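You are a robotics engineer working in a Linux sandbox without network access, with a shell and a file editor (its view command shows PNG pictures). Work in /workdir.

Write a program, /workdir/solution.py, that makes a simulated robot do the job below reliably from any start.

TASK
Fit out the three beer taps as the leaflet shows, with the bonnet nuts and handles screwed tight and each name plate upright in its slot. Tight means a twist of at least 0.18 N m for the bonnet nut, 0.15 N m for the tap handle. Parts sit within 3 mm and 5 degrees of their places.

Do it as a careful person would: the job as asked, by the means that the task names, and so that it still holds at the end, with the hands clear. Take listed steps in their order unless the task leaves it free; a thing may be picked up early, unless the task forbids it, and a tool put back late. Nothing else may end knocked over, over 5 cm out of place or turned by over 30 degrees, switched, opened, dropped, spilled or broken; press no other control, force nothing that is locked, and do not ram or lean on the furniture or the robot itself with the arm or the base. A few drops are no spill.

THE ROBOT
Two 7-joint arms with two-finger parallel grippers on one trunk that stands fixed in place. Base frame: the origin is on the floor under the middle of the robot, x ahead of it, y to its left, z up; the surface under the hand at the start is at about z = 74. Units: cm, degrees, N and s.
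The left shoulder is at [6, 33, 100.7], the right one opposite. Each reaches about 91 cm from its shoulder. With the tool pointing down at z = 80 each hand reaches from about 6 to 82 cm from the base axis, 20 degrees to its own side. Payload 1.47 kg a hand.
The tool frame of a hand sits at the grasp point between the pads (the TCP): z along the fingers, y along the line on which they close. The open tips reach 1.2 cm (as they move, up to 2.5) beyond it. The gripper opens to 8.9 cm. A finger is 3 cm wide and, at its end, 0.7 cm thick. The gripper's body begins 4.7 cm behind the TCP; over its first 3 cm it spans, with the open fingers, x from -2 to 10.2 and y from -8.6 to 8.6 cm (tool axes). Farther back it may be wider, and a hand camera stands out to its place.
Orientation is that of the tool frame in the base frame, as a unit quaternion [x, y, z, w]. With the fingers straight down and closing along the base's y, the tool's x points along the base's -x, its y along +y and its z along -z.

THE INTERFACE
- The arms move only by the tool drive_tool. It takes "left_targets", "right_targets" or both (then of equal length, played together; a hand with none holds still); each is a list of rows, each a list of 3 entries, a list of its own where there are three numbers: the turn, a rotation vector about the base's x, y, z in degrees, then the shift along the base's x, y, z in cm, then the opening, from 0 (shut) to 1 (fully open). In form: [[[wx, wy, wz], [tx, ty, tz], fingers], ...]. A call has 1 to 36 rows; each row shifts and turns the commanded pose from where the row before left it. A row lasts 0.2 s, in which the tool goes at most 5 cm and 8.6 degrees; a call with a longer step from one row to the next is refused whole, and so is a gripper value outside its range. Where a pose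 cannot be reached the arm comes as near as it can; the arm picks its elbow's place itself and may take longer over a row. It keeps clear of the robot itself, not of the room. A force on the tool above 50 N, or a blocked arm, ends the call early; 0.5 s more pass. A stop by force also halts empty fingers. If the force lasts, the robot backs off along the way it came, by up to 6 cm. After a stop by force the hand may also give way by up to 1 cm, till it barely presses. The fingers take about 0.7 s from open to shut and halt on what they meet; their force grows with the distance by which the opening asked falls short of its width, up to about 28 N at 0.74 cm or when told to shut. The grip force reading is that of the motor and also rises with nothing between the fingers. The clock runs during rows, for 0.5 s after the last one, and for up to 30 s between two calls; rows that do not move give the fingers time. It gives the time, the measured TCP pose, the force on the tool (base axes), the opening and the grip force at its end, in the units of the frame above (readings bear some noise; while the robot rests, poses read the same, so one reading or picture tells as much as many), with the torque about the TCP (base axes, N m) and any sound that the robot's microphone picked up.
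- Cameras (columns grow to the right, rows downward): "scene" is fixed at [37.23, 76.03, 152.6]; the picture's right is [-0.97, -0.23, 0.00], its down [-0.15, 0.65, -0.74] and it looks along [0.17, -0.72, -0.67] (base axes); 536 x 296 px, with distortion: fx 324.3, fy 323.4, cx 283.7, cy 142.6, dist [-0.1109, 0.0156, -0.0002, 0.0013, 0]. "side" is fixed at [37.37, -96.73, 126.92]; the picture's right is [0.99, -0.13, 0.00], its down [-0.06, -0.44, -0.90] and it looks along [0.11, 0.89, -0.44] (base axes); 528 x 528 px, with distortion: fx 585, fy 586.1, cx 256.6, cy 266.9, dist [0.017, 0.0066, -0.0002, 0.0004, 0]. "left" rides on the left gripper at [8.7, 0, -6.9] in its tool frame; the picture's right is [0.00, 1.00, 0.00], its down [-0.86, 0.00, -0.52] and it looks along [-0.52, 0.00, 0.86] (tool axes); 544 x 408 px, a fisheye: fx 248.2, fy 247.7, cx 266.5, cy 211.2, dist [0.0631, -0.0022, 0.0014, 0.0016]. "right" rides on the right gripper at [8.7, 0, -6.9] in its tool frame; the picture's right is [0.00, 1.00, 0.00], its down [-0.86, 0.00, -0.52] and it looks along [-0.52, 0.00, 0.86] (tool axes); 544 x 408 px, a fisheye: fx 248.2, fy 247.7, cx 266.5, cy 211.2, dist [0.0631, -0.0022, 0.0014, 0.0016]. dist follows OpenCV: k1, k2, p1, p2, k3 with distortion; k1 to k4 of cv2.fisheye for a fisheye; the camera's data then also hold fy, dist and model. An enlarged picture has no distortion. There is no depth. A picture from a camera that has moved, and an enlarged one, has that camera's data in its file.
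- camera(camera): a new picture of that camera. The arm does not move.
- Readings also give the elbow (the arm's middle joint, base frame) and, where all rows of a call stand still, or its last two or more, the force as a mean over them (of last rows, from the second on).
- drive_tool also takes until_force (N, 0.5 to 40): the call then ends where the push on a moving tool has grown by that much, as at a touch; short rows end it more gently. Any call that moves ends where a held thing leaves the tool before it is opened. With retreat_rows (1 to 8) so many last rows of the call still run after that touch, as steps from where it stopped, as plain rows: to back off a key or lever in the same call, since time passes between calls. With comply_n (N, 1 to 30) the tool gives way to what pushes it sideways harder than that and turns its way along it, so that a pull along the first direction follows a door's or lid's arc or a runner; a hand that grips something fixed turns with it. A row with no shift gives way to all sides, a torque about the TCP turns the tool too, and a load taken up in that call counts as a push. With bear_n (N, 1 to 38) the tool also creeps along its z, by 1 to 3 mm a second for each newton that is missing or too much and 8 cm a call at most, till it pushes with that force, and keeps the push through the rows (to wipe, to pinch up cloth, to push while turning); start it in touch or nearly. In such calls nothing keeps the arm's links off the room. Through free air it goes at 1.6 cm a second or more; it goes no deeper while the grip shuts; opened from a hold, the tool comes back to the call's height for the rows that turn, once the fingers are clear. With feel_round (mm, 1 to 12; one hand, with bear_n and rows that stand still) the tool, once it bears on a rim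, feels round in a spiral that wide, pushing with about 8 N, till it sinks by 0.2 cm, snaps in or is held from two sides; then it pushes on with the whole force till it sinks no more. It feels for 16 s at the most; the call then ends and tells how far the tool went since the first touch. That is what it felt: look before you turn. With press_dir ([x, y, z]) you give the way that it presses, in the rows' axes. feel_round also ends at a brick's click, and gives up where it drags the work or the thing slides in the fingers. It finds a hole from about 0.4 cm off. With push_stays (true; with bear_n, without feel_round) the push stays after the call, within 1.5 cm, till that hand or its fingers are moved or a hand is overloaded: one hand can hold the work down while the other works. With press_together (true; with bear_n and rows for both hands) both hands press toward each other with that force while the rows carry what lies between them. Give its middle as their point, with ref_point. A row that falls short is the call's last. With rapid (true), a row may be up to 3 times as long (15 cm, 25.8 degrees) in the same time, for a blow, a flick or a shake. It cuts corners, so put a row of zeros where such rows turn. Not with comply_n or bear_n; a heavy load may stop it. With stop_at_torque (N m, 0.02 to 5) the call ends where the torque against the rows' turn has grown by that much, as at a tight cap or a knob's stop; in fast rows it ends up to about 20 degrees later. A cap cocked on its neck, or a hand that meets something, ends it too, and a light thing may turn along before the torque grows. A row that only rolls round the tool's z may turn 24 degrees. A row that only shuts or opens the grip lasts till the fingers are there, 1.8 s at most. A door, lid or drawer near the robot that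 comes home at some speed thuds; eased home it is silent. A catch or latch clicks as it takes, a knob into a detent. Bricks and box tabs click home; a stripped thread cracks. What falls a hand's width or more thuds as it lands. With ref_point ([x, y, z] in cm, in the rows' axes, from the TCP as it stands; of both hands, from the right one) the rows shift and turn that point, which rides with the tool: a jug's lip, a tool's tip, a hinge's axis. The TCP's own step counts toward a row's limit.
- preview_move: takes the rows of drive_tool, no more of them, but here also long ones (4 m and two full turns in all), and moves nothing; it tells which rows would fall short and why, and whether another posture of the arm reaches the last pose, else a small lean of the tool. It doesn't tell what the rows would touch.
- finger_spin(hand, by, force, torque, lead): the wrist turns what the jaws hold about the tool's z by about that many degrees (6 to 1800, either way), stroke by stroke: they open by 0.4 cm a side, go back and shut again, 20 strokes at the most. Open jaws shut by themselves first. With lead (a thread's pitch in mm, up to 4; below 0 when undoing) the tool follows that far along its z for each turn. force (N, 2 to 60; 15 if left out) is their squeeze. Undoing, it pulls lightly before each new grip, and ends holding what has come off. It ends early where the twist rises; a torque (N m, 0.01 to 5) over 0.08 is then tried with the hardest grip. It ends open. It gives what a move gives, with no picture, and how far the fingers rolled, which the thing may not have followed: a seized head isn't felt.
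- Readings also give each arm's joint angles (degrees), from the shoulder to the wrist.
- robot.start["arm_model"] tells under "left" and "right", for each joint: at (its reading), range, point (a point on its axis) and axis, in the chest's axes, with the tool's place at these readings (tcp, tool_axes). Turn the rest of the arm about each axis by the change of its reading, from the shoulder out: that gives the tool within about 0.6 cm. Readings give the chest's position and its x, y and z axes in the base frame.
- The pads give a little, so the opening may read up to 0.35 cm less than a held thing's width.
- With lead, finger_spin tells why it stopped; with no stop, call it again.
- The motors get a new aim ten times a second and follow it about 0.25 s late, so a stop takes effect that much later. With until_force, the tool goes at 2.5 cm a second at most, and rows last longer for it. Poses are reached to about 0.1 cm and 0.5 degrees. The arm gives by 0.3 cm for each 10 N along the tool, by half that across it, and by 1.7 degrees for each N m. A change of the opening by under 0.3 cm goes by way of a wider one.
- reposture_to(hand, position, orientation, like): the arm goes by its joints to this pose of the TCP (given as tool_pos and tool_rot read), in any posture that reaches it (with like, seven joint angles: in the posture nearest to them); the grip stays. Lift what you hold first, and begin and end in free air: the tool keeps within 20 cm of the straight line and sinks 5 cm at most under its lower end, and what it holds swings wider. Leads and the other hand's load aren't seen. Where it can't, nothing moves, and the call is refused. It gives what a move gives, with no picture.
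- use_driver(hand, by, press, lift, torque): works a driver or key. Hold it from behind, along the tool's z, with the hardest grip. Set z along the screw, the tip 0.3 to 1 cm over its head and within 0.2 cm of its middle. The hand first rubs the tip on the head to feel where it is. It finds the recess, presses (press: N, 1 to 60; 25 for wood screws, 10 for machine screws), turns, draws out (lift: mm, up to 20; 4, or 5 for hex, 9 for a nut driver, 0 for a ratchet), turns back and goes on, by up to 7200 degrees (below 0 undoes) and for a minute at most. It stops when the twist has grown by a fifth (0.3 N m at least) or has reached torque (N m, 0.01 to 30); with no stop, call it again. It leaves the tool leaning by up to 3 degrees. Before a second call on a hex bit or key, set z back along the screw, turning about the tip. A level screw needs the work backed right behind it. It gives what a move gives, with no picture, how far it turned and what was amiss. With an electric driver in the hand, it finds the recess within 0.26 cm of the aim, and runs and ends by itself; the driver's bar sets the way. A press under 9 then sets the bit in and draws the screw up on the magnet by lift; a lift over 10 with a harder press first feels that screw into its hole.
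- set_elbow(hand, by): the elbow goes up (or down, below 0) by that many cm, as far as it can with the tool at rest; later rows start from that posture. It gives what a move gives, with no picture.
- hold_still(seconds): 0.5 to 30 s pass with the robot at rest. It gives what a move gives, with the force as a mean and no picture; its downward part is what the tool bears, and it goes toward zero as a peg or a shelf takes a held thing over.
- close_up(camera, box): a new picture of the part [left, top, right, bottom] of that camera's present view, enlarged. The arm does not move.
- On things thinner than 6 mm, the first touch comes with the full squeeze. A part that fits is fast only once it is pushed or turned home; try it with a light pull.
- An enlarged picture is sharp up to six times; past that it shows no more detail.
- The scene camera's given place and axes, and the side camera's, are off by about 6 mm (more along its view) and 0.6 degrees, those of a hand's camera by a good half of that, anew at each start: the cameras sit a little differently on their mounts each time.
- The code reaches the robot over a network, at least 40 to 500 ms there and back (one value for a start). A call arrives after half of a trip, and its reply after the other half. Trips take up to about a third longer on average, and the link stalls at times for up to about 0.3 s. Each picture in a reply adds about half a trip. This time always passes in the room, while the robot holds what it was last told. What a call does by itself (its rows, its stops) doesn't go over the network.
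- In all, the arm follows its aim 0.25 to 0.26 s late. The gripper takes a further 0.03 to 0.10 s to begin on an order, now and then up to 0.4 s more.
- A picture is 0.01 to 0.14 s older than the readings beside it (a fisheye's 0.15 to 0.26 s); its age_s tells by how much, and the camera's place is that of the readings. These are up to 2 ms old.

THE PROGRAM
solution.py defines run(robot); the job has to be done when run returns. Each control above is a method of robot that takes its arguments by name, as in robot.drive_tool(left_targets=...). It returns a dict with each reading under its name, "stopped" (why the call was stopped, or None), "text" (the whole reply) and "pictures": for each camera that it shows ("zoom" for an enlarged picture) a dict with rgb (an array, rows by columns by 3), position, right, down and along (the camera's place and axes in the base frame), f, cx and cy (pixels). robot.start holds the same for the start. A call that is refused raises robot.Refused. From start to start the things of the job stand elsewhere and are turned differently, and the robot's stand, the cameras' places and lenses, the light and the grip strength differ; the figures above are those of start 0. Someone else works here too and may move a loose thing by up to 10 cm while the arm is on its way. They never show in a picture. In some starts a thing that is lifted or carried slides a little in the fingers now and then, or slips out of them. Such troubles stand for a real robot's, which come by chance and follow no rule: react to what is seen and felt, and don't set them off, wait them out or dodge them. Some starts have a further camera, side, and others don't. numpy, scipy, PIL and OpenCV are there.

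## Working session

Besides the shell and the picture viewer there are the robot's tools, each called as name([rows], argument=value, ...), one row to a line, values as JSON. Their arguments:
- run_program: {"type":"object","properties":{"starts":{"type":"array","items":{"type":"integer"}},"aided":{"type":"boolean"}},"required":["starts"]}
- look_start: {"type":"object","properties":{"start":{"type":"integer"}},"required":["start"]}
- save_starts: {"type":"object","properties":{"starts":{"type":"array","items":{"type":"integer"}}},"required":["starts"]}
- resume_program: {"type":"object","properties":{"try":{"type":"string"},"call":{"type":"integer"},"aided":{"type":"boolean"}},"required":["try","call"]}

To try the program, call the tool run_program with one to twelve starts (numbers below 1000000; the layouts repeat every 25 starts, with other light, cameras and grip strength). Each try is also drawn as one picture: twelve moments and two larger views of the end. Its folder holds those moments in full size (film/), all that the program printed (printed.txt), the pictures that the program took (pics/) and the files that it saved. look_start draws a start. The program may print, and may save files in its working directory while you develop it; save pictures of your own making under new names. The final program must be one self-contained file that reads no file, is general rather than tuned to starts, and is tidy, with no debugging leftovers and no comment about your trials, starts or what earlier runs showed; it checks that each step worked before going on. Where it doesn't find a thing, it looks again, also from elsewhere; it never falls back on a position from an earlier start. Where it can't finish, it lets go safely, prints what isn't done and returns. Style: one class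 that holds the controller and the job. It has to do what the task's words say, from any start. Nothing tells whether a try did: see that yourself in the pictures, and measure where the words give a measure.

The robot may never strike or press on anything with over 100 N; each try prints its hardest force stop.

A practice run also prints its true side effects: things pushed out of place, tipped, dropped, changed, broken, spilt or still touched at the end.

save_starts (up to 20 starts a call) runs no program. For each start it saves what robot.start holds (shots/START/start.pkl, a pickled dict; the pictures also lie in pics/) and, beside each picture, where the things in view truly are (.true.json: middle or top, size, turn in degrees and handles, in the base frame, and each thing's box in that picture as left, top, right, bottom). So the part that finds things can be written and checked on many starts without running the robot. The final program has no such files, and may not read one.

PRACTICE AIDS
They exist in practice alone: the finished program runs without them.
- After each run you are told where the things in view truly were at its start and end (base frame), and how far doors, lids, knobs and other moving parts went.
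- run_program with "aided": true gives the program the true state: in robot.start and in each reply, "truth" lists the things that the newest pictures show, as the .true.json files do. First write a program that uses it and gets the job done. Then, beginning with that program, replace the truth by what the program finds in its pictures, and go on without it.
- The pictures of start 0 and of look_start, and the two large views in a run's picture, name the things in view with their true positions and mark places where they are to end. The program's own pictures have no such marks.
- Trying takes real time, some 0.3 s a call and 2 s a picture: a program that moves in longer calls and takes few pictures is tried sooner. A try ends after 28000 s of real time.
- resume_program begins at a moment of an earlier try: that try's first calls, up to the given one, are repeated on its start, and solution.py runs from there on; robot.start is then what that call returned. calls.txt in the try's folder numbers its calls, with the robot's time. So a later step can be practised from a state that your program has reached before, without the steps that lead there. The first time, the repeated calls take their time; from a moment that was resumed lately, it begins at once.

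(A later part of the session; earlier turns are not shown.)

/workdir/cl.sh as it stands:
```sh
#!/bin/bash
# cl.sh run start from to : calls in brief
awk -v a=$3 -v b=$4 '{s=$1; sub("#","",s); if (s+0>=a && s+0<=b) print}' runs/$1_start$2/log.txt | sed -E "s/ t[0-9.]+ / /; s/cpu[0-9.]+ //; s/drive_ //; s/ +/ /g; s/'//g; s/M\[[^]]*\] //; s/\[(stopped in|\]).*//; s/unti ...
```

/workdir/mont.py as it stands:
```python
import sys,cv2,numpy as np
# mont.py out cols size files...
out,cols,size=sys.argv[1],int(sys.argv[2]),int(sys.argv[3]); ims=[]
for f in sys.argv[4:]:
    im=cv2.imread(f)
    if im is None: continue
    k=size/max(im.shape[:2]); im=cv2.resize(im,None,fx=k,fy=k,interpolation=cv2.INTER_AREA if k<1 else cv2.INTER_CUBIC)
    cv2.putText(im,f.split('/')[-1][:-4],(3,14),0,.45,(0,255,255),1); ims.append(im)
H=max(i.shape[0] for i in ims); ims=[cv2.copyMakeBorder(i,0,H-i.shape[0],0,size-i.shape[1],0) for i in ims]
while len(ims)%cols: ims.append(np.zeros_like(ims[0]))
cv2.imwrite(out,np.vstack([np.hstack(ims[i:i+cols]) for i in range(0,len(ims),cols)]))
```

```bash
cd /workdir; grep -E '^#' runs/038_start170/log.txt | awk -F'[# ]' '$2>100 && $2<480' | cut -c1-150 | head -120
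```

```text
#103 t282.8 seen plate  0.99 moved [ 0.5  -0.37  0.2 ] [ -2.02   1.24 179.39] true None
#103 t282.8 seen plate  0.99 moved [ 0.5  -0.37  0.2 ] [ -2.02   1.24 179.39] true None
#105 t303.3 seen plate  0.57 moved [-0.56  0.42  0.  ] [ 0.01 -0.01 -0.2 ] true None
#112 t315.6 seen plate held 0.73 moved [ 0.24 -0.08  0.4 ] [ 0.3  -1.53  0.75] true None
#114 t317.5 seen plate held 0.99 moved [ 0.15 -0.09  0.15] [ 0.57  1.91 -0.38] true None
#118 t327.3 put plate [ 0.21 -0.32  0.78]
#121 t330.1 seen plate held 0.97 moved [-0.04  0.02  0.01] [ 0.26  0.54 -0.26] true None
#123 t338.4 put plate [ 0.21 -0.33  0.79]
#126 t341.3 seen plate held 0.99 moved [ 0.    0.01 -0.01] [ 0.07 -0.01 -0.16] true None
#130 t353.2 put plate [ 0.13 -0.1   0.8 ]
#133 t356.0 seen plate held 0.99 moved [-0.03 -0.    0.01] [ 0.04  0.48 -0.03] true None
#136 t361.9 put plate [ 0.08 -0.17  0.77]
#137 t363.5 SETBACK the plate did not go home
#140 t368.8 seen plate held 0.99 moved [-0.02  0.    0.  ] [ 0.03  0.25 -0.02] true None
#143 t389.4 put plate [0.15 0.1  0.76]
#146 t392.2 seen plate held 0.99 moved [-0.07 -0.02  0.01] [-0.13  1.15 -0.21] true None
#149 t412.9 put plate [0.05 0.16 0.75]
#152 t415.7 seen plate held 0.99 moved [-0.04 -0.01  0.02] [-0.16  0.62 -0.21] true None
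#155 t431.4 put plate [ 0.04 -0.2   0.75]
#158 t434.2 seen plate held 0.99 moved [-0.01  0.    0.03] [-0.04 -0.03  0.17] true None
#161 t441.8 put plate [-0.04  0.19  0.79]
#165 t447.0 seen plate held 0.97 moved [ 0.02  0.   -0.01] [-0.01 -0.23 -0.04] true None
#168 t452.4 put plate [ 0.21 -0.07  0.6 ]
#171 t455.2 seen plate held 0.97 moved [-0. -0.  0.] [-0.03  0.01 -0.03] true None
#174 t463.7 put plate [0.2  0.11 0.56]
#177 t466.6 seen plate held 0.97 moved [-0.   -0.01 -0.26] [-0.22 -0.41 -0.16] true None
#181 t475.8 put plate [ 0.2  -0.03  0.6 ]
#184 t478.6 seen plate held 0.97 moved [ 0.   -0.01 -0.  ] [-0.02  0.    0.01] true None
#187 t499.4 put plate [ 0.39 -0.24  0.57]
#206 t525.1 seen plate  0.93 moved [-0.61 -0.26  0.15] [-1.08  3.66 -0.04] true None
#206 t525.1 seen plate  0.93 moved [-0.61 -0.26  0.15] [-1.08  3.66 -0.04] true None
#210 t554.5 seen plate  0.62 moved [-0.03  0.08  0.01] [ 0.   -0.    0.14] true None
#218 t567.5 seen plate held 0.68 moved [ 0.16 -0.03  1.08] [ 0.1   7.71 -0.27] true None
#218 t567.5 SETBACK no free way for the right arm
#225 t579.6 seen plate  0.98 moved [-0.35 -0.08  0.47] [0.38 1.34 0.02] true None
#240 t600.0 seen plate  0.43 moved [-0.12 -3.11  2.67] [ -6.33 121.69 132.07] true None
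#240 t600.0 seen plate  0.43 moved [-0.12 -3.11  2.67] [ -6.33 121.69 132.07] true None
#246 t625.5 seen plate  0.44 moved [ 2.51 -1.49  2.36] [50.12 86.29 61.65] true None
#246 t625.5 seen plate  0.44 moved [ 2.51 -1.49  2.36] [50.12 86.29 61.65] true None
#252 t656.9 seen plate  0.34 moved [ 0.17 -4.99  2.39] [ -22.87 -113.63 -114.23] true None
#252 t656.9 seen plate  0.34 moved [ 0.17 -4.99  2.39] [ -22.87 -113.63 -114.23] true None
#280 t723.2 seen plate  0.55 moved [-0.64 -3.76  2.94] [  1.34 128.28 122.36] true None
#280 t723.2 seen plate  0.55 moved [-0.64 -3.76  2.94] [  1.34 128.28 122.36] true None
#280 t723.2 free plate [-0.51 -9.77 14.4 ]
#282 t752.9 seen plate  0.58 moved [0.54 0.1  0.  ] [-1.15 -0.28  3.51] true None
#288 t761.7 SETBACK the plate did not come up
#292 t766.5 seen plate  0.51 moved [-0.    0.1   0.47] [-0.55  2.51  0.03] true None
#308 t793.4 seen plate  0.44 moved [-0.22 -2.28  2.36] [   4.89 -121.2  -131.48] true None
#308 t793.4 seen plate  0.44 moved [-0.22 -2.28  2.36] [   4.89 -121.2  -131.48] true None
#317 t830.9 seen plate  0.52 moved [ 0.19 -1.37  5.46] [-174.09  -31.01   -2.08] true None
#317 t830.9 seen plate  0.52 moved [ 0.19 -1.37  5.46] [-174.09  -31.01   -2.08] true None
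#328 t883.8 seen plate  0.64 moved [ 0.05  3.14 -0.71] [ 52.63 -78.58 -51.64] true None
#328 t883.8 seen plate  0.64 moved [ 0.05  3.14 -0.71] [ 52.63 -78.58 -51.64] true None
#334 t920.2 seen plate  0.74 moved [ 0.09  0.22 -0.01] [ 0.    0.01 -0.61] true None
#341 t930.1 seen plate held 0.88 moved [-0.24  0.12 -0.52] [-0.25  6.59  0.2 ] true None
#343 t931.7 seen plate held 0.96 moved [-0.03  0.02  0.05] [-0.59 -0.94 -0.17] true None
#347 t953.5 put plate [0.1  0.13 0.77]
#350 t956.4 seen plate held 0.97 moved [ 0.01 -0.    0.03] [-0.08 -0.01 -0.14] true None
#353 t977.1 put plate [0.17 0.3  0.73]
#356 t979.9 seen plate held 0.97 moved [-0.05 -0.01  0.04] [-0.11  0.77 -0.13] true None
#359 t988.0 put plate [-0.1   0.28  0.79]
#362 t990.8 seen plate held 0.96 moved [ 0.09  0.03 -0.  ] [ 0.07 -1.57 -0.01] true None
#365 t998.8 put plate [-0.01  0.28  0.8 ]
#366 t1000.3 SETBACK the plate did not go home
#369 t1005.4 seen plate held 1.00 moved [ 0.02 -0.02  0.01] [-0.07 -0.34 -0.08] true None
#372 t1026.1 put plate [ 0.28 -0.45  0.67]
#375 t1028.9 seen plate held 1.00 moved [-0.14 -0.01  0.07] [-0.13  1.9  -0.17] true None
#378 t1049.7 put plate [ 0.14 -0.13  0.69]
#381 t1052.5 seen plate held 0.99 moved [ 0.02 -0.03  0.06] [-0.11 -0.16 -0.23] true None
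#384 t1073.2 put plate [ 0.14 -0.6   0.73]
#387 t1076.1 seen plate held 1.00 moved [0.01 0.04 0.06] [-0.06 -0.08 -0.06] true None
#391 t1097.6 put plate [ 0.29 -0.18  0.73]
#395 t1103.0 seen plate held 0.99 moved [-0.19 -0.03  0.08] [-0.17  2.7   0.17] true None
#398 t1108.6 put plate [0.27 0.12 0.59]
#401 t1111.4 seen plate held 0.97 moved [0.01 0.03 0.  ] [0.12 0.02 0.04] true None
#404 t1118.8 put plate [ 0.26 -0.16  0.6 ]
#407 t1121.7 seen plate held 0.97 moved [-0.01 -0.03 -0.01] [-0.03  0.05 -0.06] true None
#410 t1127.2 put plate [ 0.26 -0.11  0.57]
#413 t1130.0 seen plate held 0.97 moved [-0.  0. -0.] [ 0.04 -0.02 -0.07] true None
#416 t1135.6 put plate [ 0.24 -0.04  0.59]
#436 t1175.3 seen plate  0.78 moved [ 0.58 -0.4   0.28] [ -3.3    0.46 179.57] true None
#436 t1175.3 seen plate  0.78 moved [ 0.58 -0.4   0.28] [ -3.3    0.46 179.57] true None
#438 t1196.1 seen plate  0.27 moved [-0.74  0.15  0.02] [ 0.   -0.01  0.39] true None
#446 t1209.0 seen plate held 0.65 moved [-0.81 -0.1   0.3 ] [-0.37 -0.82  0.39] true None
#448 t1210.8 seen plate held 0.96 moved [ 0.17 -0.1   0.21] [ 0.39  2.51 -0.35] true None
#451 t1218.6 put plate [-0.06 -0.07  0.79]
#454 t1221.4 seen plate held 0.99 moved [0.01 0.   0.  ] [ 0.26 -0.11 -0.02] true None
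#457 t1228.3 put plate [-0.11 -0.1   0.79]
#460 t1231.1 seen plate held 0.97 moved [ 0.03 -0.   -0.03] [-0.01 -0.24 -0.18] true None
#463 t1246.7 put plate [-0.16 -0.35  0.8 ]
#466 t1249.5 seen plate held 0.99 moved [0.01 0.02 0.03] [ 0.09 -0.27 -0.04] true None
#469 t1258.7 put plate [ 0.2  -0.34  0.81]
#470 t1260.3 SETBACK the plate did not go home
#473 t1265.3 seen plate held 0.94 moved [-0.02 -0.01 -0.  ] [0.11 0.15 0.1 ] true None
#476 t1286.1 put plate [-0.08 -0.09  0.78]
#479 t1288.9 seen plate held 0.97 moved [-0.04  0.02  0.02] [ 0.07  0.68 -0.1 ] true None
```

View /workdir/runs/038_start170/film.png

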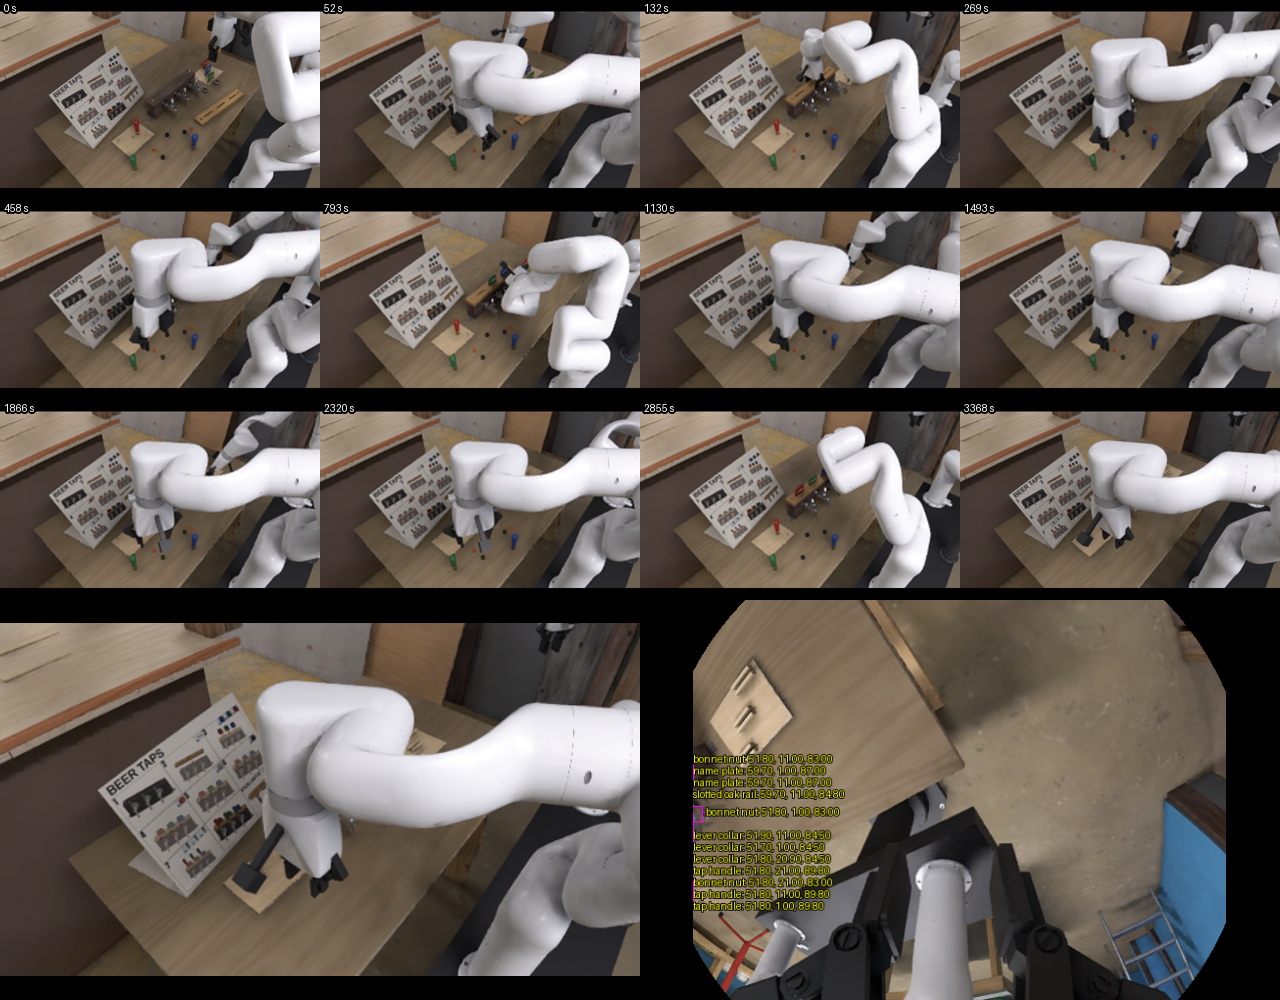

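```bash
cd /workdir; grep -E '^#' runs/038_start170/log.txt | awk -F'[# ]' '$2<=103' | cut -c1-150 | tail -28; echo ...; grep -E '^#' runs/038_start170/log.txt | awk -F'[# ]' '$2>=480 && $2<1010' | grep -v "seen plate held" | uniq | cut -c1-120; ls runs/038_start170/ov | head -5
```

```text
#38 t76.3 ===== fit_part rail None
#40 t97.6 seen rail  1.00 moved [-0.24 -0.4   0.07] [-0.03  0.01 -1.84] true None
#48 t110.7 seen rail held 0.98 moved [ 0.04  0.04 -0.02] [ 0.15 -0.24 -0.36] true None
#51 t131.5 put rail [ 0.2   0.08 -0.22]
#54 t134.8 seen rail  0.94 moved [0.26 0.01 0.1 ] [ 0.15 -0.71 -0.11] true None
#54 t134.8 free nut [-7.9 -4.5  1. ]
#60 t173.5 seen nut  0.97 moved [0.69 0.06 0.07] [ 0.   -0.03 -0.  ] true None
#60 t173.5 seen nut  0.97 moved [0.69 0.06 0.07] [ 0.   -0.03 -0.  ] true None
#65 t188.8 touch True [ 0.05  0.08 -0.25] [-9.5 -0.   0. ] [-0.17  0.85  3.73] [ 0.32  0.19 -0.93]
#74 t203.0 seen nut  0.88 moved [ 0.53 -0.12 -0.03] [-0.03  0.02 -0.02] true None
#74 t203.0 seen nut  0.88 moved [ 0.53 -0.12 -0.03] [-0.03  0.02 -0.02] true None
#74 t203.0 ===== fit_part plate green
#76 t215.0 seen plate  0.98 moved [ 0.26 -0.06  0.02] [ 0.01 -0.   -0.13] true None
#84 t228.3 seen plate held 0.99 moved [-0.05 -0.02 -0.87] [ 0.29 -0.29 -0.2 ] true None
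#86 t229.8 seen plate held 1.00 moved [0.01 0.01 0.  ] [ 0.16  0.01 -0.08] true None
#89 t250.9 put plate [-0.16 -0.16 -0.02]
#92 t253.7 seen plate  1.00 moved [ 0.01 -0.07  0.03] [0.38 0.23 0.01] true None
#92 t253.7 ===== fit_part plate blue
#95 t260.9 seen plate  0.49 moved [-0.24 -0.38 -0.  ] [0.01 0.01 0.79] true None
#103 t282.8 seen plate  0.99 moved [ 0.5  -0.37  0.2 ] [ -2.02   1.24 179.39] true None
#103 t282.8 seen plate  0.99 moved [ 0.5  -0.37  0.2 ] [ -2.02   1.24 179.39] true None
...
#483 t1310.5 put plate [ 0.03 -0.27  0.77]
#489 t1334.2 put plate [-0.01 -0.12  0.74]
#496 t1351.5 put plate [-0.13 -0.46  0.72]
#503 t1365.1 put plate [0.28 0.2  0.59]
#509 t1375.0 put plate [0.3  0.19 0.59]
#515 t1387.6 put plate [ 0.32 -0.23  0.58]
#521 t1412.2 put plate [ 0.4  -0.    0.55]
#540 t1440.4 seen plate  0.55 moved [ 1.13 -3.55  3.08] [  2.77 124.36 125.37] true None
#546 t1464.7 seen plate  0.55 moved [-0.25 -1.93  5.89] [ 43.73 173.57  -2.53] true None
#552 t1501.3 seen plate  0.38 moved [ 2.93 -1.03  5.91] [-149.65   99.57    3.01] true None
#582 t1565.5 seen plate  0.48 moved [ 0.07 -4.46  3.52] [ 16.42 118.64 119.79] true None
#588 t1590.8 seen plate  0.56 moved [-0.94  3.89  3.09] [90.47 -8.91 12.42] true None
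#588 t1590.8 free plate [ -3.81 -32.1    3.65]
#593 t1624.8 seen plate  0.31 moved [ 0.49  0.26 -0.08] [-0.1   3.81  3.89] true None
#616 t1659.3 seen plate  0.95 moved [ 2.97 -3.06  0.01] [-0.7   0.66 89.97] true None
#620 t1685.7 seen plate  1.00 moved [0.07 0.04 0.01] [ 1.05 -0.35  0.45] true None
#632 t1707.4 put plate [ 0.14 -0.08  0.15]
#635 t1709.8 seen plate  1.00 moved [ 0.13 -0.14  0.14] [ 0.32 -1.28 -0.02] true None
#635 t1709.8 ===== fit_part plate red
#639 t1725.2 seen plate  0.55 moved [1.08 1.02 0.01] [0.01 0.   4.43] true None
#645 t1735.0 seen plate  0.99 moved [-0.09 -0.    0.22] [ -2.84   3.67 178.12] true None
#649 t1776.5 seen plate  0.48 moved [0.85 0.32 0.  ] [ 0.01  0.01 -4.58] true None
#665 t1804.5 put plate [-0.23  0.08  0.59]
#671 t1815.4 put plate [-0.38  0.39  0.72]
#677 t1828.9 put plate [-0.31  0.29  0.71]
#683 t1846.0 put plate [-0.16  0.13  0.71]
#684 t1847.6 SETBACK the plate did not go home
#690 t1861.8 put plate [-0.19  0.16  0.72]
#696 t1885.2 put plate [-0.15  0.42  0.65]
#703 t1909.5 put plate [-0.04 -0.12  0.65]
#709 t1923.6 put plate [-0.17  0.35  0.71]
#716 t1949.7 put plate [0.11 0.33 0.45]
#722 t1973.7 put plate [0.16 0.37 0.45]
#728 t1997.6 put plate [0.07 0.16 0.44]
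#734 t2021.4 put plate [0.29 0.32 0.47]
#741 t2037.9 put plate [-0.52  0.17  0.54]
#747 t2048.7 put plate [-0.41  0.29  0.58]
#753 t2062.2 put plate [-0.47 -0.27  0.61]
#759 t2085.3 put plate [0.46 0.06 1.7 ]
#779 t2120.8 seen plate  0.61 moved [2.49 3.38 0.89] [  2.57 -11.16  92.44] true None
#784 t2158.0 seen plate  1.00 moved [-0.41 -0.72  0.78] [-6.82 -6.56 -5.06] true None
#796 t2174.5 seen plate  0.66 moved [ 1.43  0.55 -1.62] [  3.4   11.32 -17.47] true None
#796 t2174.5 SETBACK the plate was not between the fingers
#796 t2174.5 free plate [  0.39 -36.99   0.9 ]
#800 t2209.5 seen plate  0.55 moved [-0.3   0.59  0.27] [-0.26 -3.67 -0.43] true None
#809 t2222.9 SETBACK no free way for the right arm
#827 t2247.6 seen plate  0.96 moved [3.48 1.12 0.27] [ 0.68 -3.73 89.84] true None
#829 t2271.5 seen plate  0.99 moved [-0.28  0.16  0.18] [-2.06  1.44 -1.  ] true None
#844 t2291.8 seen plate  0.30 moved [-0.43 -0.08  5.44] [107.1  -70.16 126.35] true None
#858 t2333.2 seen plate  0.89 moved [5.62 0.78 0.05] [  2.47  -2.95 168.85] true None
#858 t2333.2 SETBACK the plate was not between the fingers
#862 t2368.0 seen plate  0.99 moved [ 0.48  0.52 -0.04] [-1.77 -1.45  7.37] true None
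#875 t2408.6 put plate [-0.07 -0.01 -0.17]
#878 t2411.4 seen plate  1.00 moved [ 0.06 -0.02  0.04] [ 0.28 -1.21 -0.46] true None
#878 t2411.4 ===== fit_part washer red
#880 t2415.4 seen washer  1.00 moved [-0.45 -0.08  0.  ] [-0.  0. -0.] true None
#887 t2426.5 seen washer held 0.91 moved [-0.11 -0.09 -0.05] [-0.49  1.62 -0.01] true None
#890 t2436.2 put washer [-0.08 -0.01 -0.04]
#893 t2438.6 seen washer  1.00 moved [-0.02 -0.07  0.13] [ 0.01  0.54 -0.  ] true None
#893 t2438.6 ===== fit_part washer green
#895 t2442.7 seen washer  1.00 moved [-0.22 -0.31  0.01] [-0.01  0.   -0.01] true None
#902 t2454.0 seen washer held 0.91 moved [-0.03 -0.17 -0.05] [-0.91  0.52 -0.  ] true None
#905 t2460.8 put washer [-0.01 -0.06 -0.01]
#908 t2463.2 seen washer  1.00 moved [ 0.05 -0.01  0.19] [-0.4   0.21 -0.  ] true None
#908 t2463.2 ===== fit_part washer blue
#910 t2467.1 seen washer  1.00 moved [-0.02 -0.45  0.01] [-0.    0.01 -0.01] true None
#918 t2479.7 seen washer held 0.90 moved [ 0.04 -0.04  0.06] [ 1.9  -1.21  0.  ] true None
#919 t2484.7 put washer [ 0.01 -0.1  -0.03]
#922 t2487.1 seen washer  0.95 moved [ 0.12 -0.02  0.08] [-0.29  0.2   0.  ] true None
#922 t2487.1 ===== fit_part nut red
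#924 t2490.4 seen nut  0.00 moved [1.3  0.81 0.  ] [0. 0. 0.] true None
#932 t2502.5 seen nut held 0.92 moved [ 0.06 -0.01  0.1 ] [ 0.54 -0.07  0.  ] true None
#934 t2508.2 put nut [ 0.04 -0.05  0.11]
#937 t2510.6 seen nut  0.95 moved [ 0.07 -0.07  0.2 ] [0.41 0.06 0.  ] true None
#942 t2519.8 stroke 317 False
#946 t2528.4 stroke 632 False
#950 t2537.4 stroke 947 False
#955 t2547.3 stroke 1262 False
#959 t2555.9 stroke 1576 False
#963 t2564.9 stroke 1890 False
#968 t2573.4 stroke 2096 False
#972 t2592.5 spin the twist at the wrist rose to the torque asked for 88.0 3
#974 t2593.9 seen nut  0.93 moved [0.02 0.01 0.17] [0.19 0.2  0.  ] true None
#974 t2593.9 ===== fit_part nut green
#976 t2598.0 seen nut  0.89 moved [ 0.19 -0.12  0.02] [ 0.01 -0.   -0.01] true None
#983 t2609.5 seen nut held 0.99 moved [0.02 0.13 0.13] [ 0.29  0.27 -0.  ] true None
#986 t2622.4 put nut [ 0.06 -0.12  0.02]
#989 t2624.8 seen nut  0.93 moved [ 0.11 -0.06  0.22] [0.4 0.1 0. ] true None
#994 t2633.9 stroke 320 False
#998 t2643.1 stroke 632 False
#1002 t2652.5 stroke 945 False
#1006 t2661.6 stroke 1257 False
0040_rail.jpg
0048_rail.jpg
0054_rail.jpg
0060_nut.jpg
0074_nut.jpg
```

```bash
cd /workdir; sed -n '/    def seat(/,/    def room/p;/    def let_go/,/    def note/p' job.py
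```

```text
    def seat(self, kind, tap):
        """Where a part is put on: the poses that it may have there, and from how high it is lowered."""
        pose = self.block @ self.pose(KINDS[kind].seat + Y * TAPS.get(tap, 0))
        yaws = range(0, 360, 180 if kind in BOXES else 15)
        entry = {"rail": DOWEL[2], "plate": 11.6}.get(kind, LEVER[2])
        return SimpleNamespace(poses=[pose @ self.pose(axes=self.turn(Z * yaw)) for yaw in yaws], seat=True,
                               rise=entry + 1.5 - KINDS[kind].seat[2])

    def room(self, part, poses):
    def let_go(self, hand):
        """Open the fingers and back away."""
        part, self.load[hand] = self.load[hand], None
        self.grip(hand, KINDS[part.kind].width + SLACK)
        self.back_away(hand)

    def back_away(self, hand):
        tool = self.tool(hand)
        ways = [[self.within_reach(hand, pose, spare=0) for pose in self.line(tool, goal, step=1.3)]
                for goal in (self.backed(tool, 5), self.shifted(tool, Z * 5))]
        self.follow(hand, max(ways, key=lambda poses: self.clearances(self.moving_cloud(hand), poses, self.obstacles()).min()))

    def bring(self, hand, target, aside=0 * Z):
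        """Carry the held part over the target and line it up. Returns the tool's pose with the part seated."""
        part = self.load[hand]
        for tolerance in (0.35, 0.35, 0.8, 0.8):
            poses = (self.shifted(pose, Z * target.rise) for pose in self.placings(hand, part, part.in_hand, target))
            above = self.travel_to_any(hand, poses, down=target.rise) @ part.in_hand
            if self.measure_held(hand) < tolerance:
                break
        else:
            raise self.Setback("the %s does not stay put in the fingers" % part.kind)
        pose = self.tool(hand) @ part.in_hand
        if part.kind in PROFILES:
            above[:3, :3] = self.turn(self.swing(pose[:3, 2], above[:3, 2])) @ pose[:3, :3]
        above = above @ np.linalg.inv(part.in_hand)
        self.settle(hand, self.shifted(above, aside))
        return self.shifted(above, -Z * target.rise)

    def put_on(self, hand, target):
        """Lower the held part onto its seat, feeling for the way in, and let go once it is home."""
        part, kind = self.load[hand], KINDS[self.load[hand].kind]
        for attempt in range(4):
            aside = self.turn(Z * 120 * attempt) @ X * 0.18 * (attempt > 0)
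            seated = self.bring(hand, target, aside)
            if self.creep(hand, self.shifted(seated, aside - 0.7 * Z), force=4, step=0.3) and "blocked" in self.reading["stopped"]:
                raise self.Setback("the %s arm was blocked" % hand)
            if self.holds(hand) and self.tool(hand)[2, 3] > seated[2, 3] + 0.25:
                self.follow(hand, [self.tool(hand)] * 4, bear_n=kind.push, feel_round=3, press_dir=[0, 0, -1])
            if not self.holds(hand):
                raise self.Setback("the %s slipped out" % part.kind)
            miss = self.tool(hand)[:3, 3] - seated[:3, 3]
            self.note("put", part.kind, miss)
            if np.linalg.norm(miss[:2]) < 0.6 and -0.5 < miss[2] < 0.3:
                part.pose = target.poses[0]
                self.let_go(hand)
                return
            self.creep(hand, self.shifted(self.tool(hand), Z * (target.rise - miss[2])), force=15)
        raise self.Setback("the %s did not go home" % part.kind)

    def put_down(self, hand, target):
        """Lower the held part until it touches the table, and let go."""
        part = self.load[hand]
        resting = self.bring(hand, target)
        self.creep(hand, self.shifted(resting, -(0.6 + target.drop) * Z), force=3, step=0.3)
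        if not self.holds(hand):
            raise self.Setback("the %s slipped out" % part.kind)
        part.pose = self.shifted(resting, -target.drop * Z) @ part.in_hand
        self.let_go(hand)
        if target.drop:
            self.locate(part)

    def note(self, *words):
```

```bash
cd /workdir; O=runs/038_start170/ov; python3 mont.py m.png 4 380 $O/0086* $O/0095* $O/0105* $O/0112* $O/0114* $O/0121* $O/0165* $O/0206_plate.jpg $O/0218* $O/0225* $O/063[0-1]* $O/0668* ; ./cl.sh 038 170 86 90 260; ./cl.sh 038 170 114 124 260;  ./cl.sh 038 170 629 632 260
```

```text
#86 seen plate held 1.00 moved [0.01 0.01 0. ] [ 0.16 0.01 -0.08] true None
 #87 l rows1 {uf: 6} rel[ 0.18 0.08 18.46] z[-0.01 -0. -1. ] op5.97 F[0.5, -0.2, 0.0] j[ -7 28 36 92 -17 66 33] 
 #88 l rows13 {uf: 4} rel[ 0.15 0.09 16.71] z[-0. 0. -1.] op5.97 F[-1.9, -0.8, 0.0] j[ -8 29 37 94 -19 64 34] SR 8 : the force on the tool changed by as much as was asked; the commanded pose now lies on the rows line, as far along as the tool got ["stopped in 
 #89 l rows4 {bear_n: 8, feel_round: 3} rel[-0.05 -0.11 15.26] z[ 0.01 -0. -1. ] op5.97 F[1.3, 2.0, 7.4] j[ -7 29 35 97 -19 60 33] [the left tool went since the first touch: [-0.23, -0.22, -0.07]]
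#89 put plate [-0.16 -0.16 -0.02]
 #90 l rows1 rel[-0.05 -0.08 15.26] z[ 0.01 -0. -1. ] op7.14 F[-0.4, 0.1, -0.4] j[ -7 29 35 97 -19 60 33] 
#114 seen plate held 0.99 moved [ 0.15 -0.09 0.15] [ 0.57 1.91 -0.38] true None
 #115 r rows1 {uf: 6} rel[-0.25 -9.76 17.08] z[-0.02 -0.01 -1. ] op6.0 F[0.7, -0.6, -0.5] j[ 64 47 -50 73 35 77 15] 
 #116 r rows1 {uf: 6} rel[-0.42 -9.72 17.06] z[-0.01 -0.02 -1. ] op6.0 F[0.8, -0.5, 0.1] j[ 65 47 -51 74 35 76 16] 
 #117 r rows13 {uf: 4} rel[-0.41 -9.63 16.32] z[-0.01 -0.02 -1. ] op6.0 F[-0.3, -0.8, -0.2] j[ 65 47 -50 75 35 75 16] SR 5 : the force on the tool changed by as much as was asked; the commanded pose now lies on the rows line, as far along as the tool got ["sto
 #118 r rows4 {bear_n: 8, feel_round: 3} rel[ -0.23 -10.09 14.71] z[-0.02 -0.02 -1. ] op6.0 F[-0.8, 1.1, 0.9] j[ 64 47 -48 76 35 74 15] SR 4 : it sank and bears again, or is held from two sides; 
#118 put plate [ 0.21 -0.32 0.78]
 #119 r rows5 {uf: 15} rel[ -0.16 -10.13 17.08] z[-0.02 -0.02 -1. ] op6.0 F[-1.4, -0.2, -0.3] j[ 63 46 -49 73 33 76 16] 
 #120 r rows3 rel[-0.51 -9.71 16.96] z[-0.01 -0.01 -1. ] op6.0 F[0.4, -0.4, 0.2] j[ 64 46 -49 75 33 75 16] 
#121 seen plate held 0.97 moved [-0.04 0.02 0.01] [ 0.26 0.54 -0.26] true None
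 #122 r rows13 {uf: 4} rel[-0.48 -9.68 16.32] z[-0.01 -0.01 -1. ] op6.0 F[0.5, -0.5, -0.3] j[ 64 46 -48 75 34 74 16] SR 4 : the force on the tool changed by as much as was asked; the commanded pose now lies on the rows line, as far along as the tool got ["stop
 #123 r rows4 {bear_n: 8, feel_round: 3} rel[ -0.22 -10.1 14.7 ] z[-0.02 -0.02 -1. ] op6.0 F[-0.6, 0.4, 0.7] j[ 63 47 -47 76 33 73 16] SR 4 : it sank and bears again, or is held from two sides; 
#123 put plate [ 0.21 -0.33 0.79]
 #124 r rows5 {uf: 15} rel[ -0.22 -10.2 17.02] z[-0.02 -0.02 -1. ] op6.0 F[0.0, -1.3, 0.5] j[ 63 45 -47 74 32 76 16] 
 #629 l rows25 rel[-2.24 -9.89 17.76] z[ 0.57 -0. -0.82] op6.0 F[0.0, -1.0, -0.1] j[ 66 17 -33 119 -31 21 -117] 
#630 seen plate held 1.00 moved [0.16 0.05 0.03] [-0.03 0.24 0.03] true None
 #631 l rows1 {uf: 6} rel[-2.3 -9.95 17.69] z[ 0.57 0.01 -0.82] op6.0 F[0.2, -0.2, -0.6] j[ 66 17 -33 118 -32 22 -116] 
 #632 l rows13 {uf: 4} rel[ -2.18 -10.13 14.7 ] z[ 0.57 0. -0.82] op6.0 F[0.0, 0.4, 1.3] j[ 65 21 -32 119 -32 17 -115] SR 12 : the force on the tool changed by as much as was asked; the commanded pose now lies on the rows line, as far along as the tool got ["s
#632 put plate [ 0.14 -0.08 0.15]
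```

View /workdir/m.png

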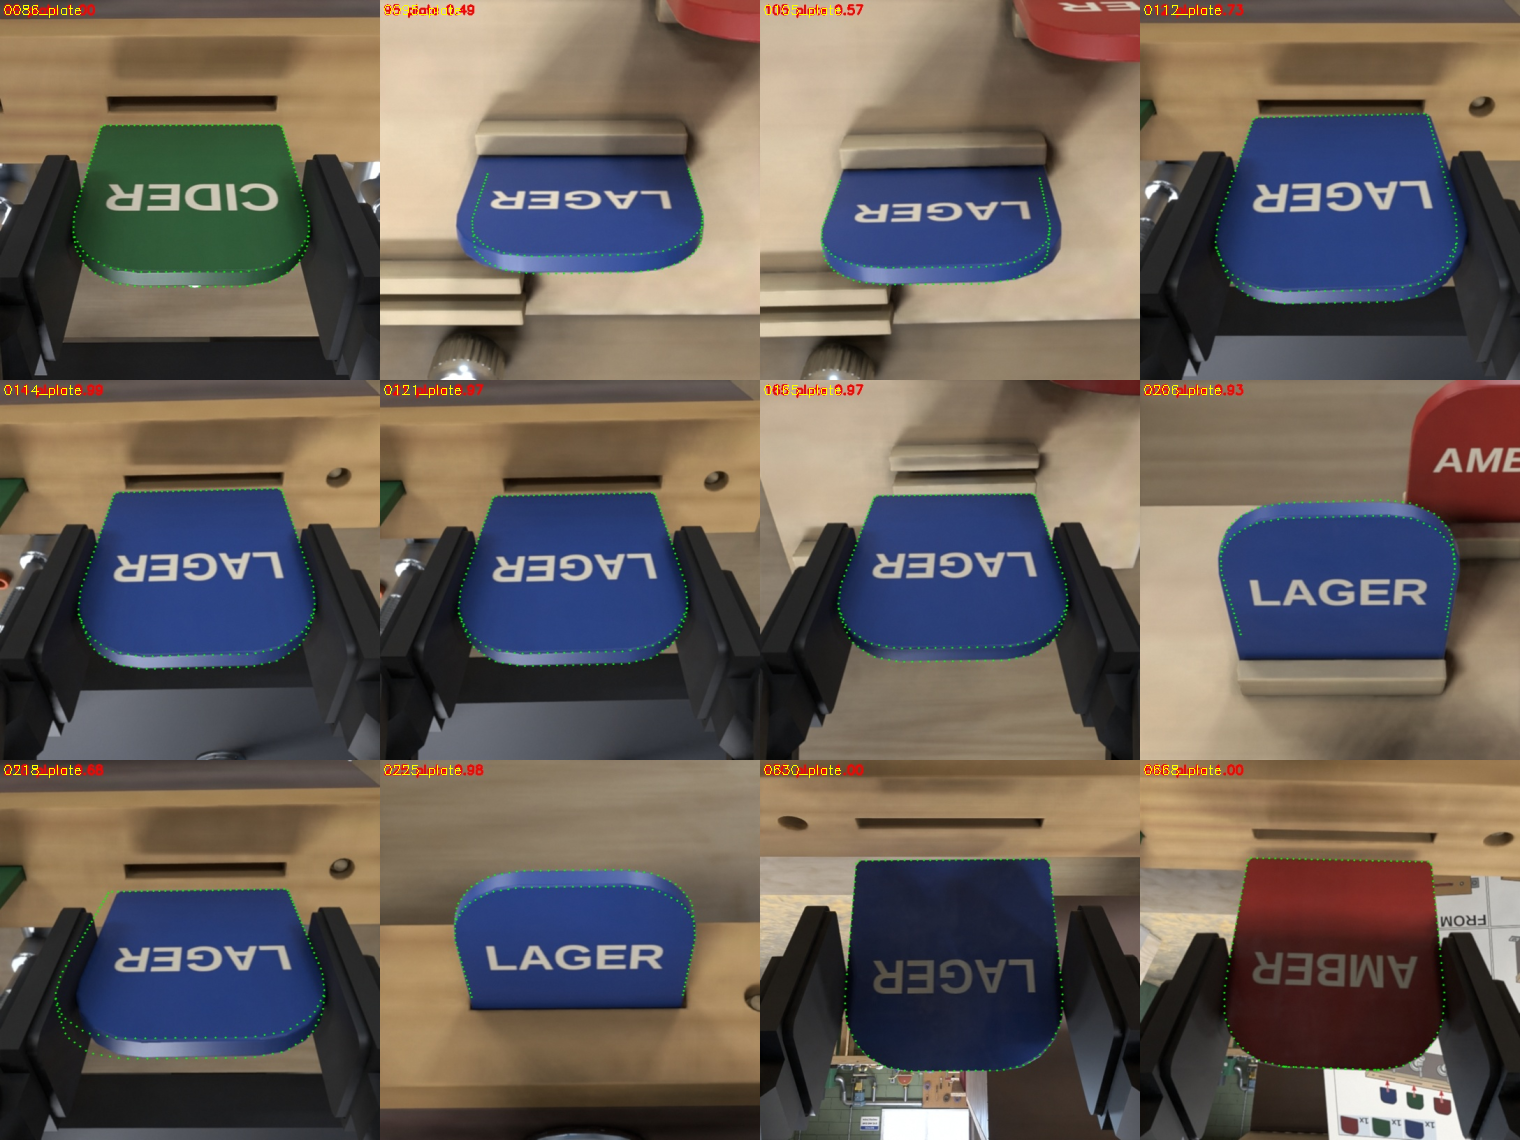

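```bash
cd /workdir; sed -n '/    def match(/,/    def obstacles/p;/    def survey/,/    def make_way/p' job.py; grep -E '^#' runs/038_start170/log.txt | head -12 | cut -c1-220
```

```text
    def match(self, view, pose, edges, reach):
        """For each edge point, the picture's edge within reach (cm) across it, and a weight."""
        points, pixels, normals = self.visible_edges(view, pose, edges)
        scale = view.focal[0] / np.linalg.norm(self.carry(pose, points) - view.eye, axis=1)
        if len(points) == 0:
            return SimpleNamespace(points=points, pixels=pixels, normals=normals, weights=scale, scale=scale)
        reach = max(2.0, reach * np.median(scale))
        steps = np.arange(-reach - 4, reach + 4.1, 0.5)
        across = pixels[:, None] + steps[:, None] * normals[:, None]
        image = self.contrasts(view)
        profile = sum(self.sample(image, across + aside * normals[:, None, ::-1] * [-1, 1]) for aside in (-1.5, 0, 1.5)) / 3
        slope = np.linalg.norm(gaussian_filter1d(profile, 2.0, axis=1, order=1), axis=2) * 2
        peaks = (slope >= np.roll(slope, 1, axis=1)) & (slope > np.roll(slope, -1, axis=1)) & (np.abs(steps) <= reach)
        rating = peaks * np.sqrt(slope) * np.exp(-0.5 * (steps / reach) ** 2)
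        at, every = np.clip(rating.argmax(1), 1, len(steps) - 2), np.arange(len(points))
        before, peak, after = (slope[every, at + k] for k in (-1, 0, 1))
        offsets = steps[at] + 0.25 * (before - after) / np.minimum(before - 2 * peak + after, -1e-6)
        weights = peaks[every, at] * np.clip(peak / 0.025 - 0.4, 0, 1)
        return SimpleNamespace(points=points, pixels=pixels + (offsets * peaks[every, at])[:, None] * normals,
                               normals=normals, weights=weights, scale=scale)

    def fit(self, views, edges, place, spread, reaches, matches=None):
        """Adjust values, of the given spread about zero, till the edges of the thing at place(values) lie on those seen.

        Returns its pose and the share of its edges that the pictures bear out, along or across the thing, whichever is less."""
        values, spread = np.zeros(len(spread)), np.array(spread, float)

        def misses(trial):
            pose = place(trial)
            return np.concatenate([np.sum((self.project(view, self.carry(pose, m.points)) - m.pixels) * m.normals, axis=1)
                                   / m.scale for view, m in zip(views, matches)])

        for stage, reach in enumerate(reaches):
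            if stage or matches is None:
                matches = [self.match(view, place(values), edges, reach) for view in views]
            strengths = np.concatenate([m.weights for m in matches])
            miss = misses(values)
            slopes = np.array([misses(values + step) - miss for step in np.diag(spread * 0.01)]).T * 100
            change = np.zeros(len(values))
            for tolerance in reach / np.array([1.5, 3, 5, 5]):
                weights = strengths / (1 + ((miss + slopes @ change) / tolerance) ** 2) / 0.04 ** 2
                change = -np.linalg.solve((slopes.T * weights) @ slopes + np.eye(len(values)),
                                          (slopes.T * weights) @ miss + values / spread)
            values = values + change * spread
        borne_out = strengths * (np.abs(misses(values)) < 0.045 + 1.3 / np.concatenate([m.scale for m in matches]))
        normals = np.vstack([m.normals for m in matches])
        along = np.abs(normals @ np.linalg.eigh(normals.T @ normals)[1][:, 1]) > 0.7
        return place(values), min(borne_out[group].sum() / max(group.sum(), 10) for group in (along, ~along))

    def search(self, views, edges, poses, step):
        """Of the poses, which lie a step apart, the one at which the edges of a thing lie best on those seen, and how well."""
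        poses, total = np.array(poses), np.zeros(len(poses))
        for view in views:
            points, _, normals = self.visible_edges(view, poses[len(poses) // 2], edges)
            if len(points) == 0:
                continue
            blur = max(1.0, 0.4 * step * view.focal[0] / np.linalg.norm(poses[0, :3, 3] - view.eye))
            image = cv2.GaussianBlur(self.contrasts(view), (0, 0), blur)
            pixels = self.project(view, points @ poses[:, :3, :3].transpose(0, 2, 1) + poses[:, None, :3, 3])
            steps = self.sample(image, pixels + blur * normals) - self.sample(image, pixels - blur * normals)
            total += np.sqrt(np.minimum(np.linalg.norm(steps, axis=2), 0.3) / len(points)).sum(1)
        return poses[np.argmax(total)], total.max()

    def nudged(self, pose, shift, turn=(0, 0, 0)):
        return self.pose(pose[:3, 3] + shift, self.turn(turn) @ pose[:3, :3])

    def around(self, pose, reach, step, yaws=(0,)):
        """Poses on a level grid round a pose."""
        steps = np.linspace(-reach, reach, 2 * int(reach / step) + 1)
        turned = [self.nudged(pose, 0, Z * yaw) for yaw in yaws]
        return [self.shifted(one, [x, y, 0]) for one in turned for x in steps for y in steps]

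    def calibrate(self, views, rough):
        """Find the block's pose together with how each camera sits on its hand."""
        def place(values):
            self.mount_error = dict(zip(HANDS, values[3:].reshape(2, 6)))
            for view in views:
                self.mounted(view)
            return self.nudged(rough, [*values[:2], 0], Z * values[2])

        matches = []
        for view in views:
            near, _ = self.search([view], self.block_edges, self.around(rough, 1.8, 0.2, np.arange(-5, 5.1)), 0.2)
            near, _ = self.fit([view], self.block_edges, lambda values: self.nudged(near, values[:3], values[3:]),
                               [0.3] * 3 + [0.5] * 3, (0.3, 0.2, 0.12))
            matches.append(self.match(view, near, self.block_edges, 0.1))
        return self.fit(views, self.block_edges, place, [1, 1, 2] + ([0.2] * 3 + [0.25] * 3) * 2,
                        (2.0, 0.2, 0.12, 0.08), matches)

    # ------------------------------------------------------------------ routes

    def obstacles(self, without=(), skip=()):
    def survey(self):
        """Look over the whole table, measure the block and the cameras, and find every part; each time from other places."""
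        again = self.reading is not self.robot.start
        self.mount_error = {hand: np.zeros(6) for hand in HANDS}
        self.fixtures = {"unknown": [self.box([55, 0, TABLE + 7], [35, 70, 7]), self.box([95, 0, TABLE + 13], [25, 70, 13])]}
        views = [self.develop(self.picture(hand, self.lens[hand])) for hand in HANDS if not again]
        shift = self.random.uniform(-4, 4, 3) * [1, 1, 0.5] * again
        for hand in HANDS:
            for eye, target, yaw in STATIONS:
                if self.view_from(hand, *np.multiply([eye, target], [1, SIDE[hand], 1]) + shift, yaw * SIDE[hand]):
                    views.append(self.wide_view(hand))
        self.block = self.find_block(views)
        if self.block is None:
            raise self.Setback("the tap block is not to be seen")
        self.note_fixtures(views)
        close = self.views_of_block("right", shift) + self.views_of_block("left", shift)
        self.block, share = self.calibrate(close, self.block)
        if share < 0.4:
            raise self.Setback("the tap block could not be measured")
        for view in views + close:
            self.mounted(view)
            view.depth = self.hand_mask(view) * np.float32(FAR)
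        self.note_fixtures(views + close)
        del self.fixtures["unknown"]
        self.find_parts(views + close)

    def note_fixtures(self, views):
        self.fixtures = {"taps": self.placed(self.block, self.tap_shapes())}
        self.occlude(views, self.fixtures["taps"])
        self.find_furniture(views)
        self.fixtures["unknown"] = self.placed(self.block, [self.box([-5, 0, 5.5], [30, 60, 5.5])])

    def table_area(self):
        return self.block[:2, 3] + [-34, -57], self.block[:2, 3] + [28, 57]

    def views_of_block(self, hand, shift):
        """Enlarged pictures of the block from above, from the side and from the front."""
        views = []
        for eye, target, yaw in BLOCK_STATIONS:
            eye, target = self.carry(self.block, np.multiply([eye, target], [1, SIDE[hand], 1]))
            if any(self.view_from(hand, eye + shift + [-back, SIDE[hand] * aside, back / 2], target, yaw * SIDE[hand])
                   for back, aside in ((0, 0), (0, 8), (5, 0), (5, 16), (10, 16))):
                self.call("hold_still", seconds=0.5)
                views.append(self.develop(self.close_up(hand, target, 15)))
        return views

    def make_way(self, hand):
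#38 t76.3 ===== fit_part rail None
#40 t97.6 seen rail  1.00 moved [-0.24 -0.4   0.07] [-0.03  0.01 -1.84] true None
#48 t110.7 seen rail held 0.98 moved [ 0.04  0.04 -0.02] [ 0.15 -0.24 -0.36] true None
#51 t131.5 put rail [ 0.2   0.08 -0.22]
#54 t134.8 seen rail  0.94 moved [0.26 0.01 0.1 ] [ 0.15 -0.71 -0.11] true None
#54 t134.8 free nut [-7.9 -4.5  1. ]
#60 t173.5 seen nut  0.97 moved [0.69 0.06 0.07] [ 0.   -0.03 -0.  ] true None
#60 t173.5 seen nut  0.97 moved [0.69 0.06 0.07] [ 0.   -0.03 -0.  ] true None
#65 t188.8 touch True [ 0.05  0.08 -0.25] [-9.5 -0.   0. ] [-0.17  0.85  3.73] [ 0.32  0.19 -0.93]
#74 t203.0 seen nut  0.88 moved [ 0.53 -0.12 -0.03] [-0.03  0.02 -0.02] true None
#74 t203.0 seen nut  0.88 moved [ 0.53 -0.12 -0.03] [-0.03  0.02 -0.02] true None
#74 t203.0 ===== fit_part plate green
```

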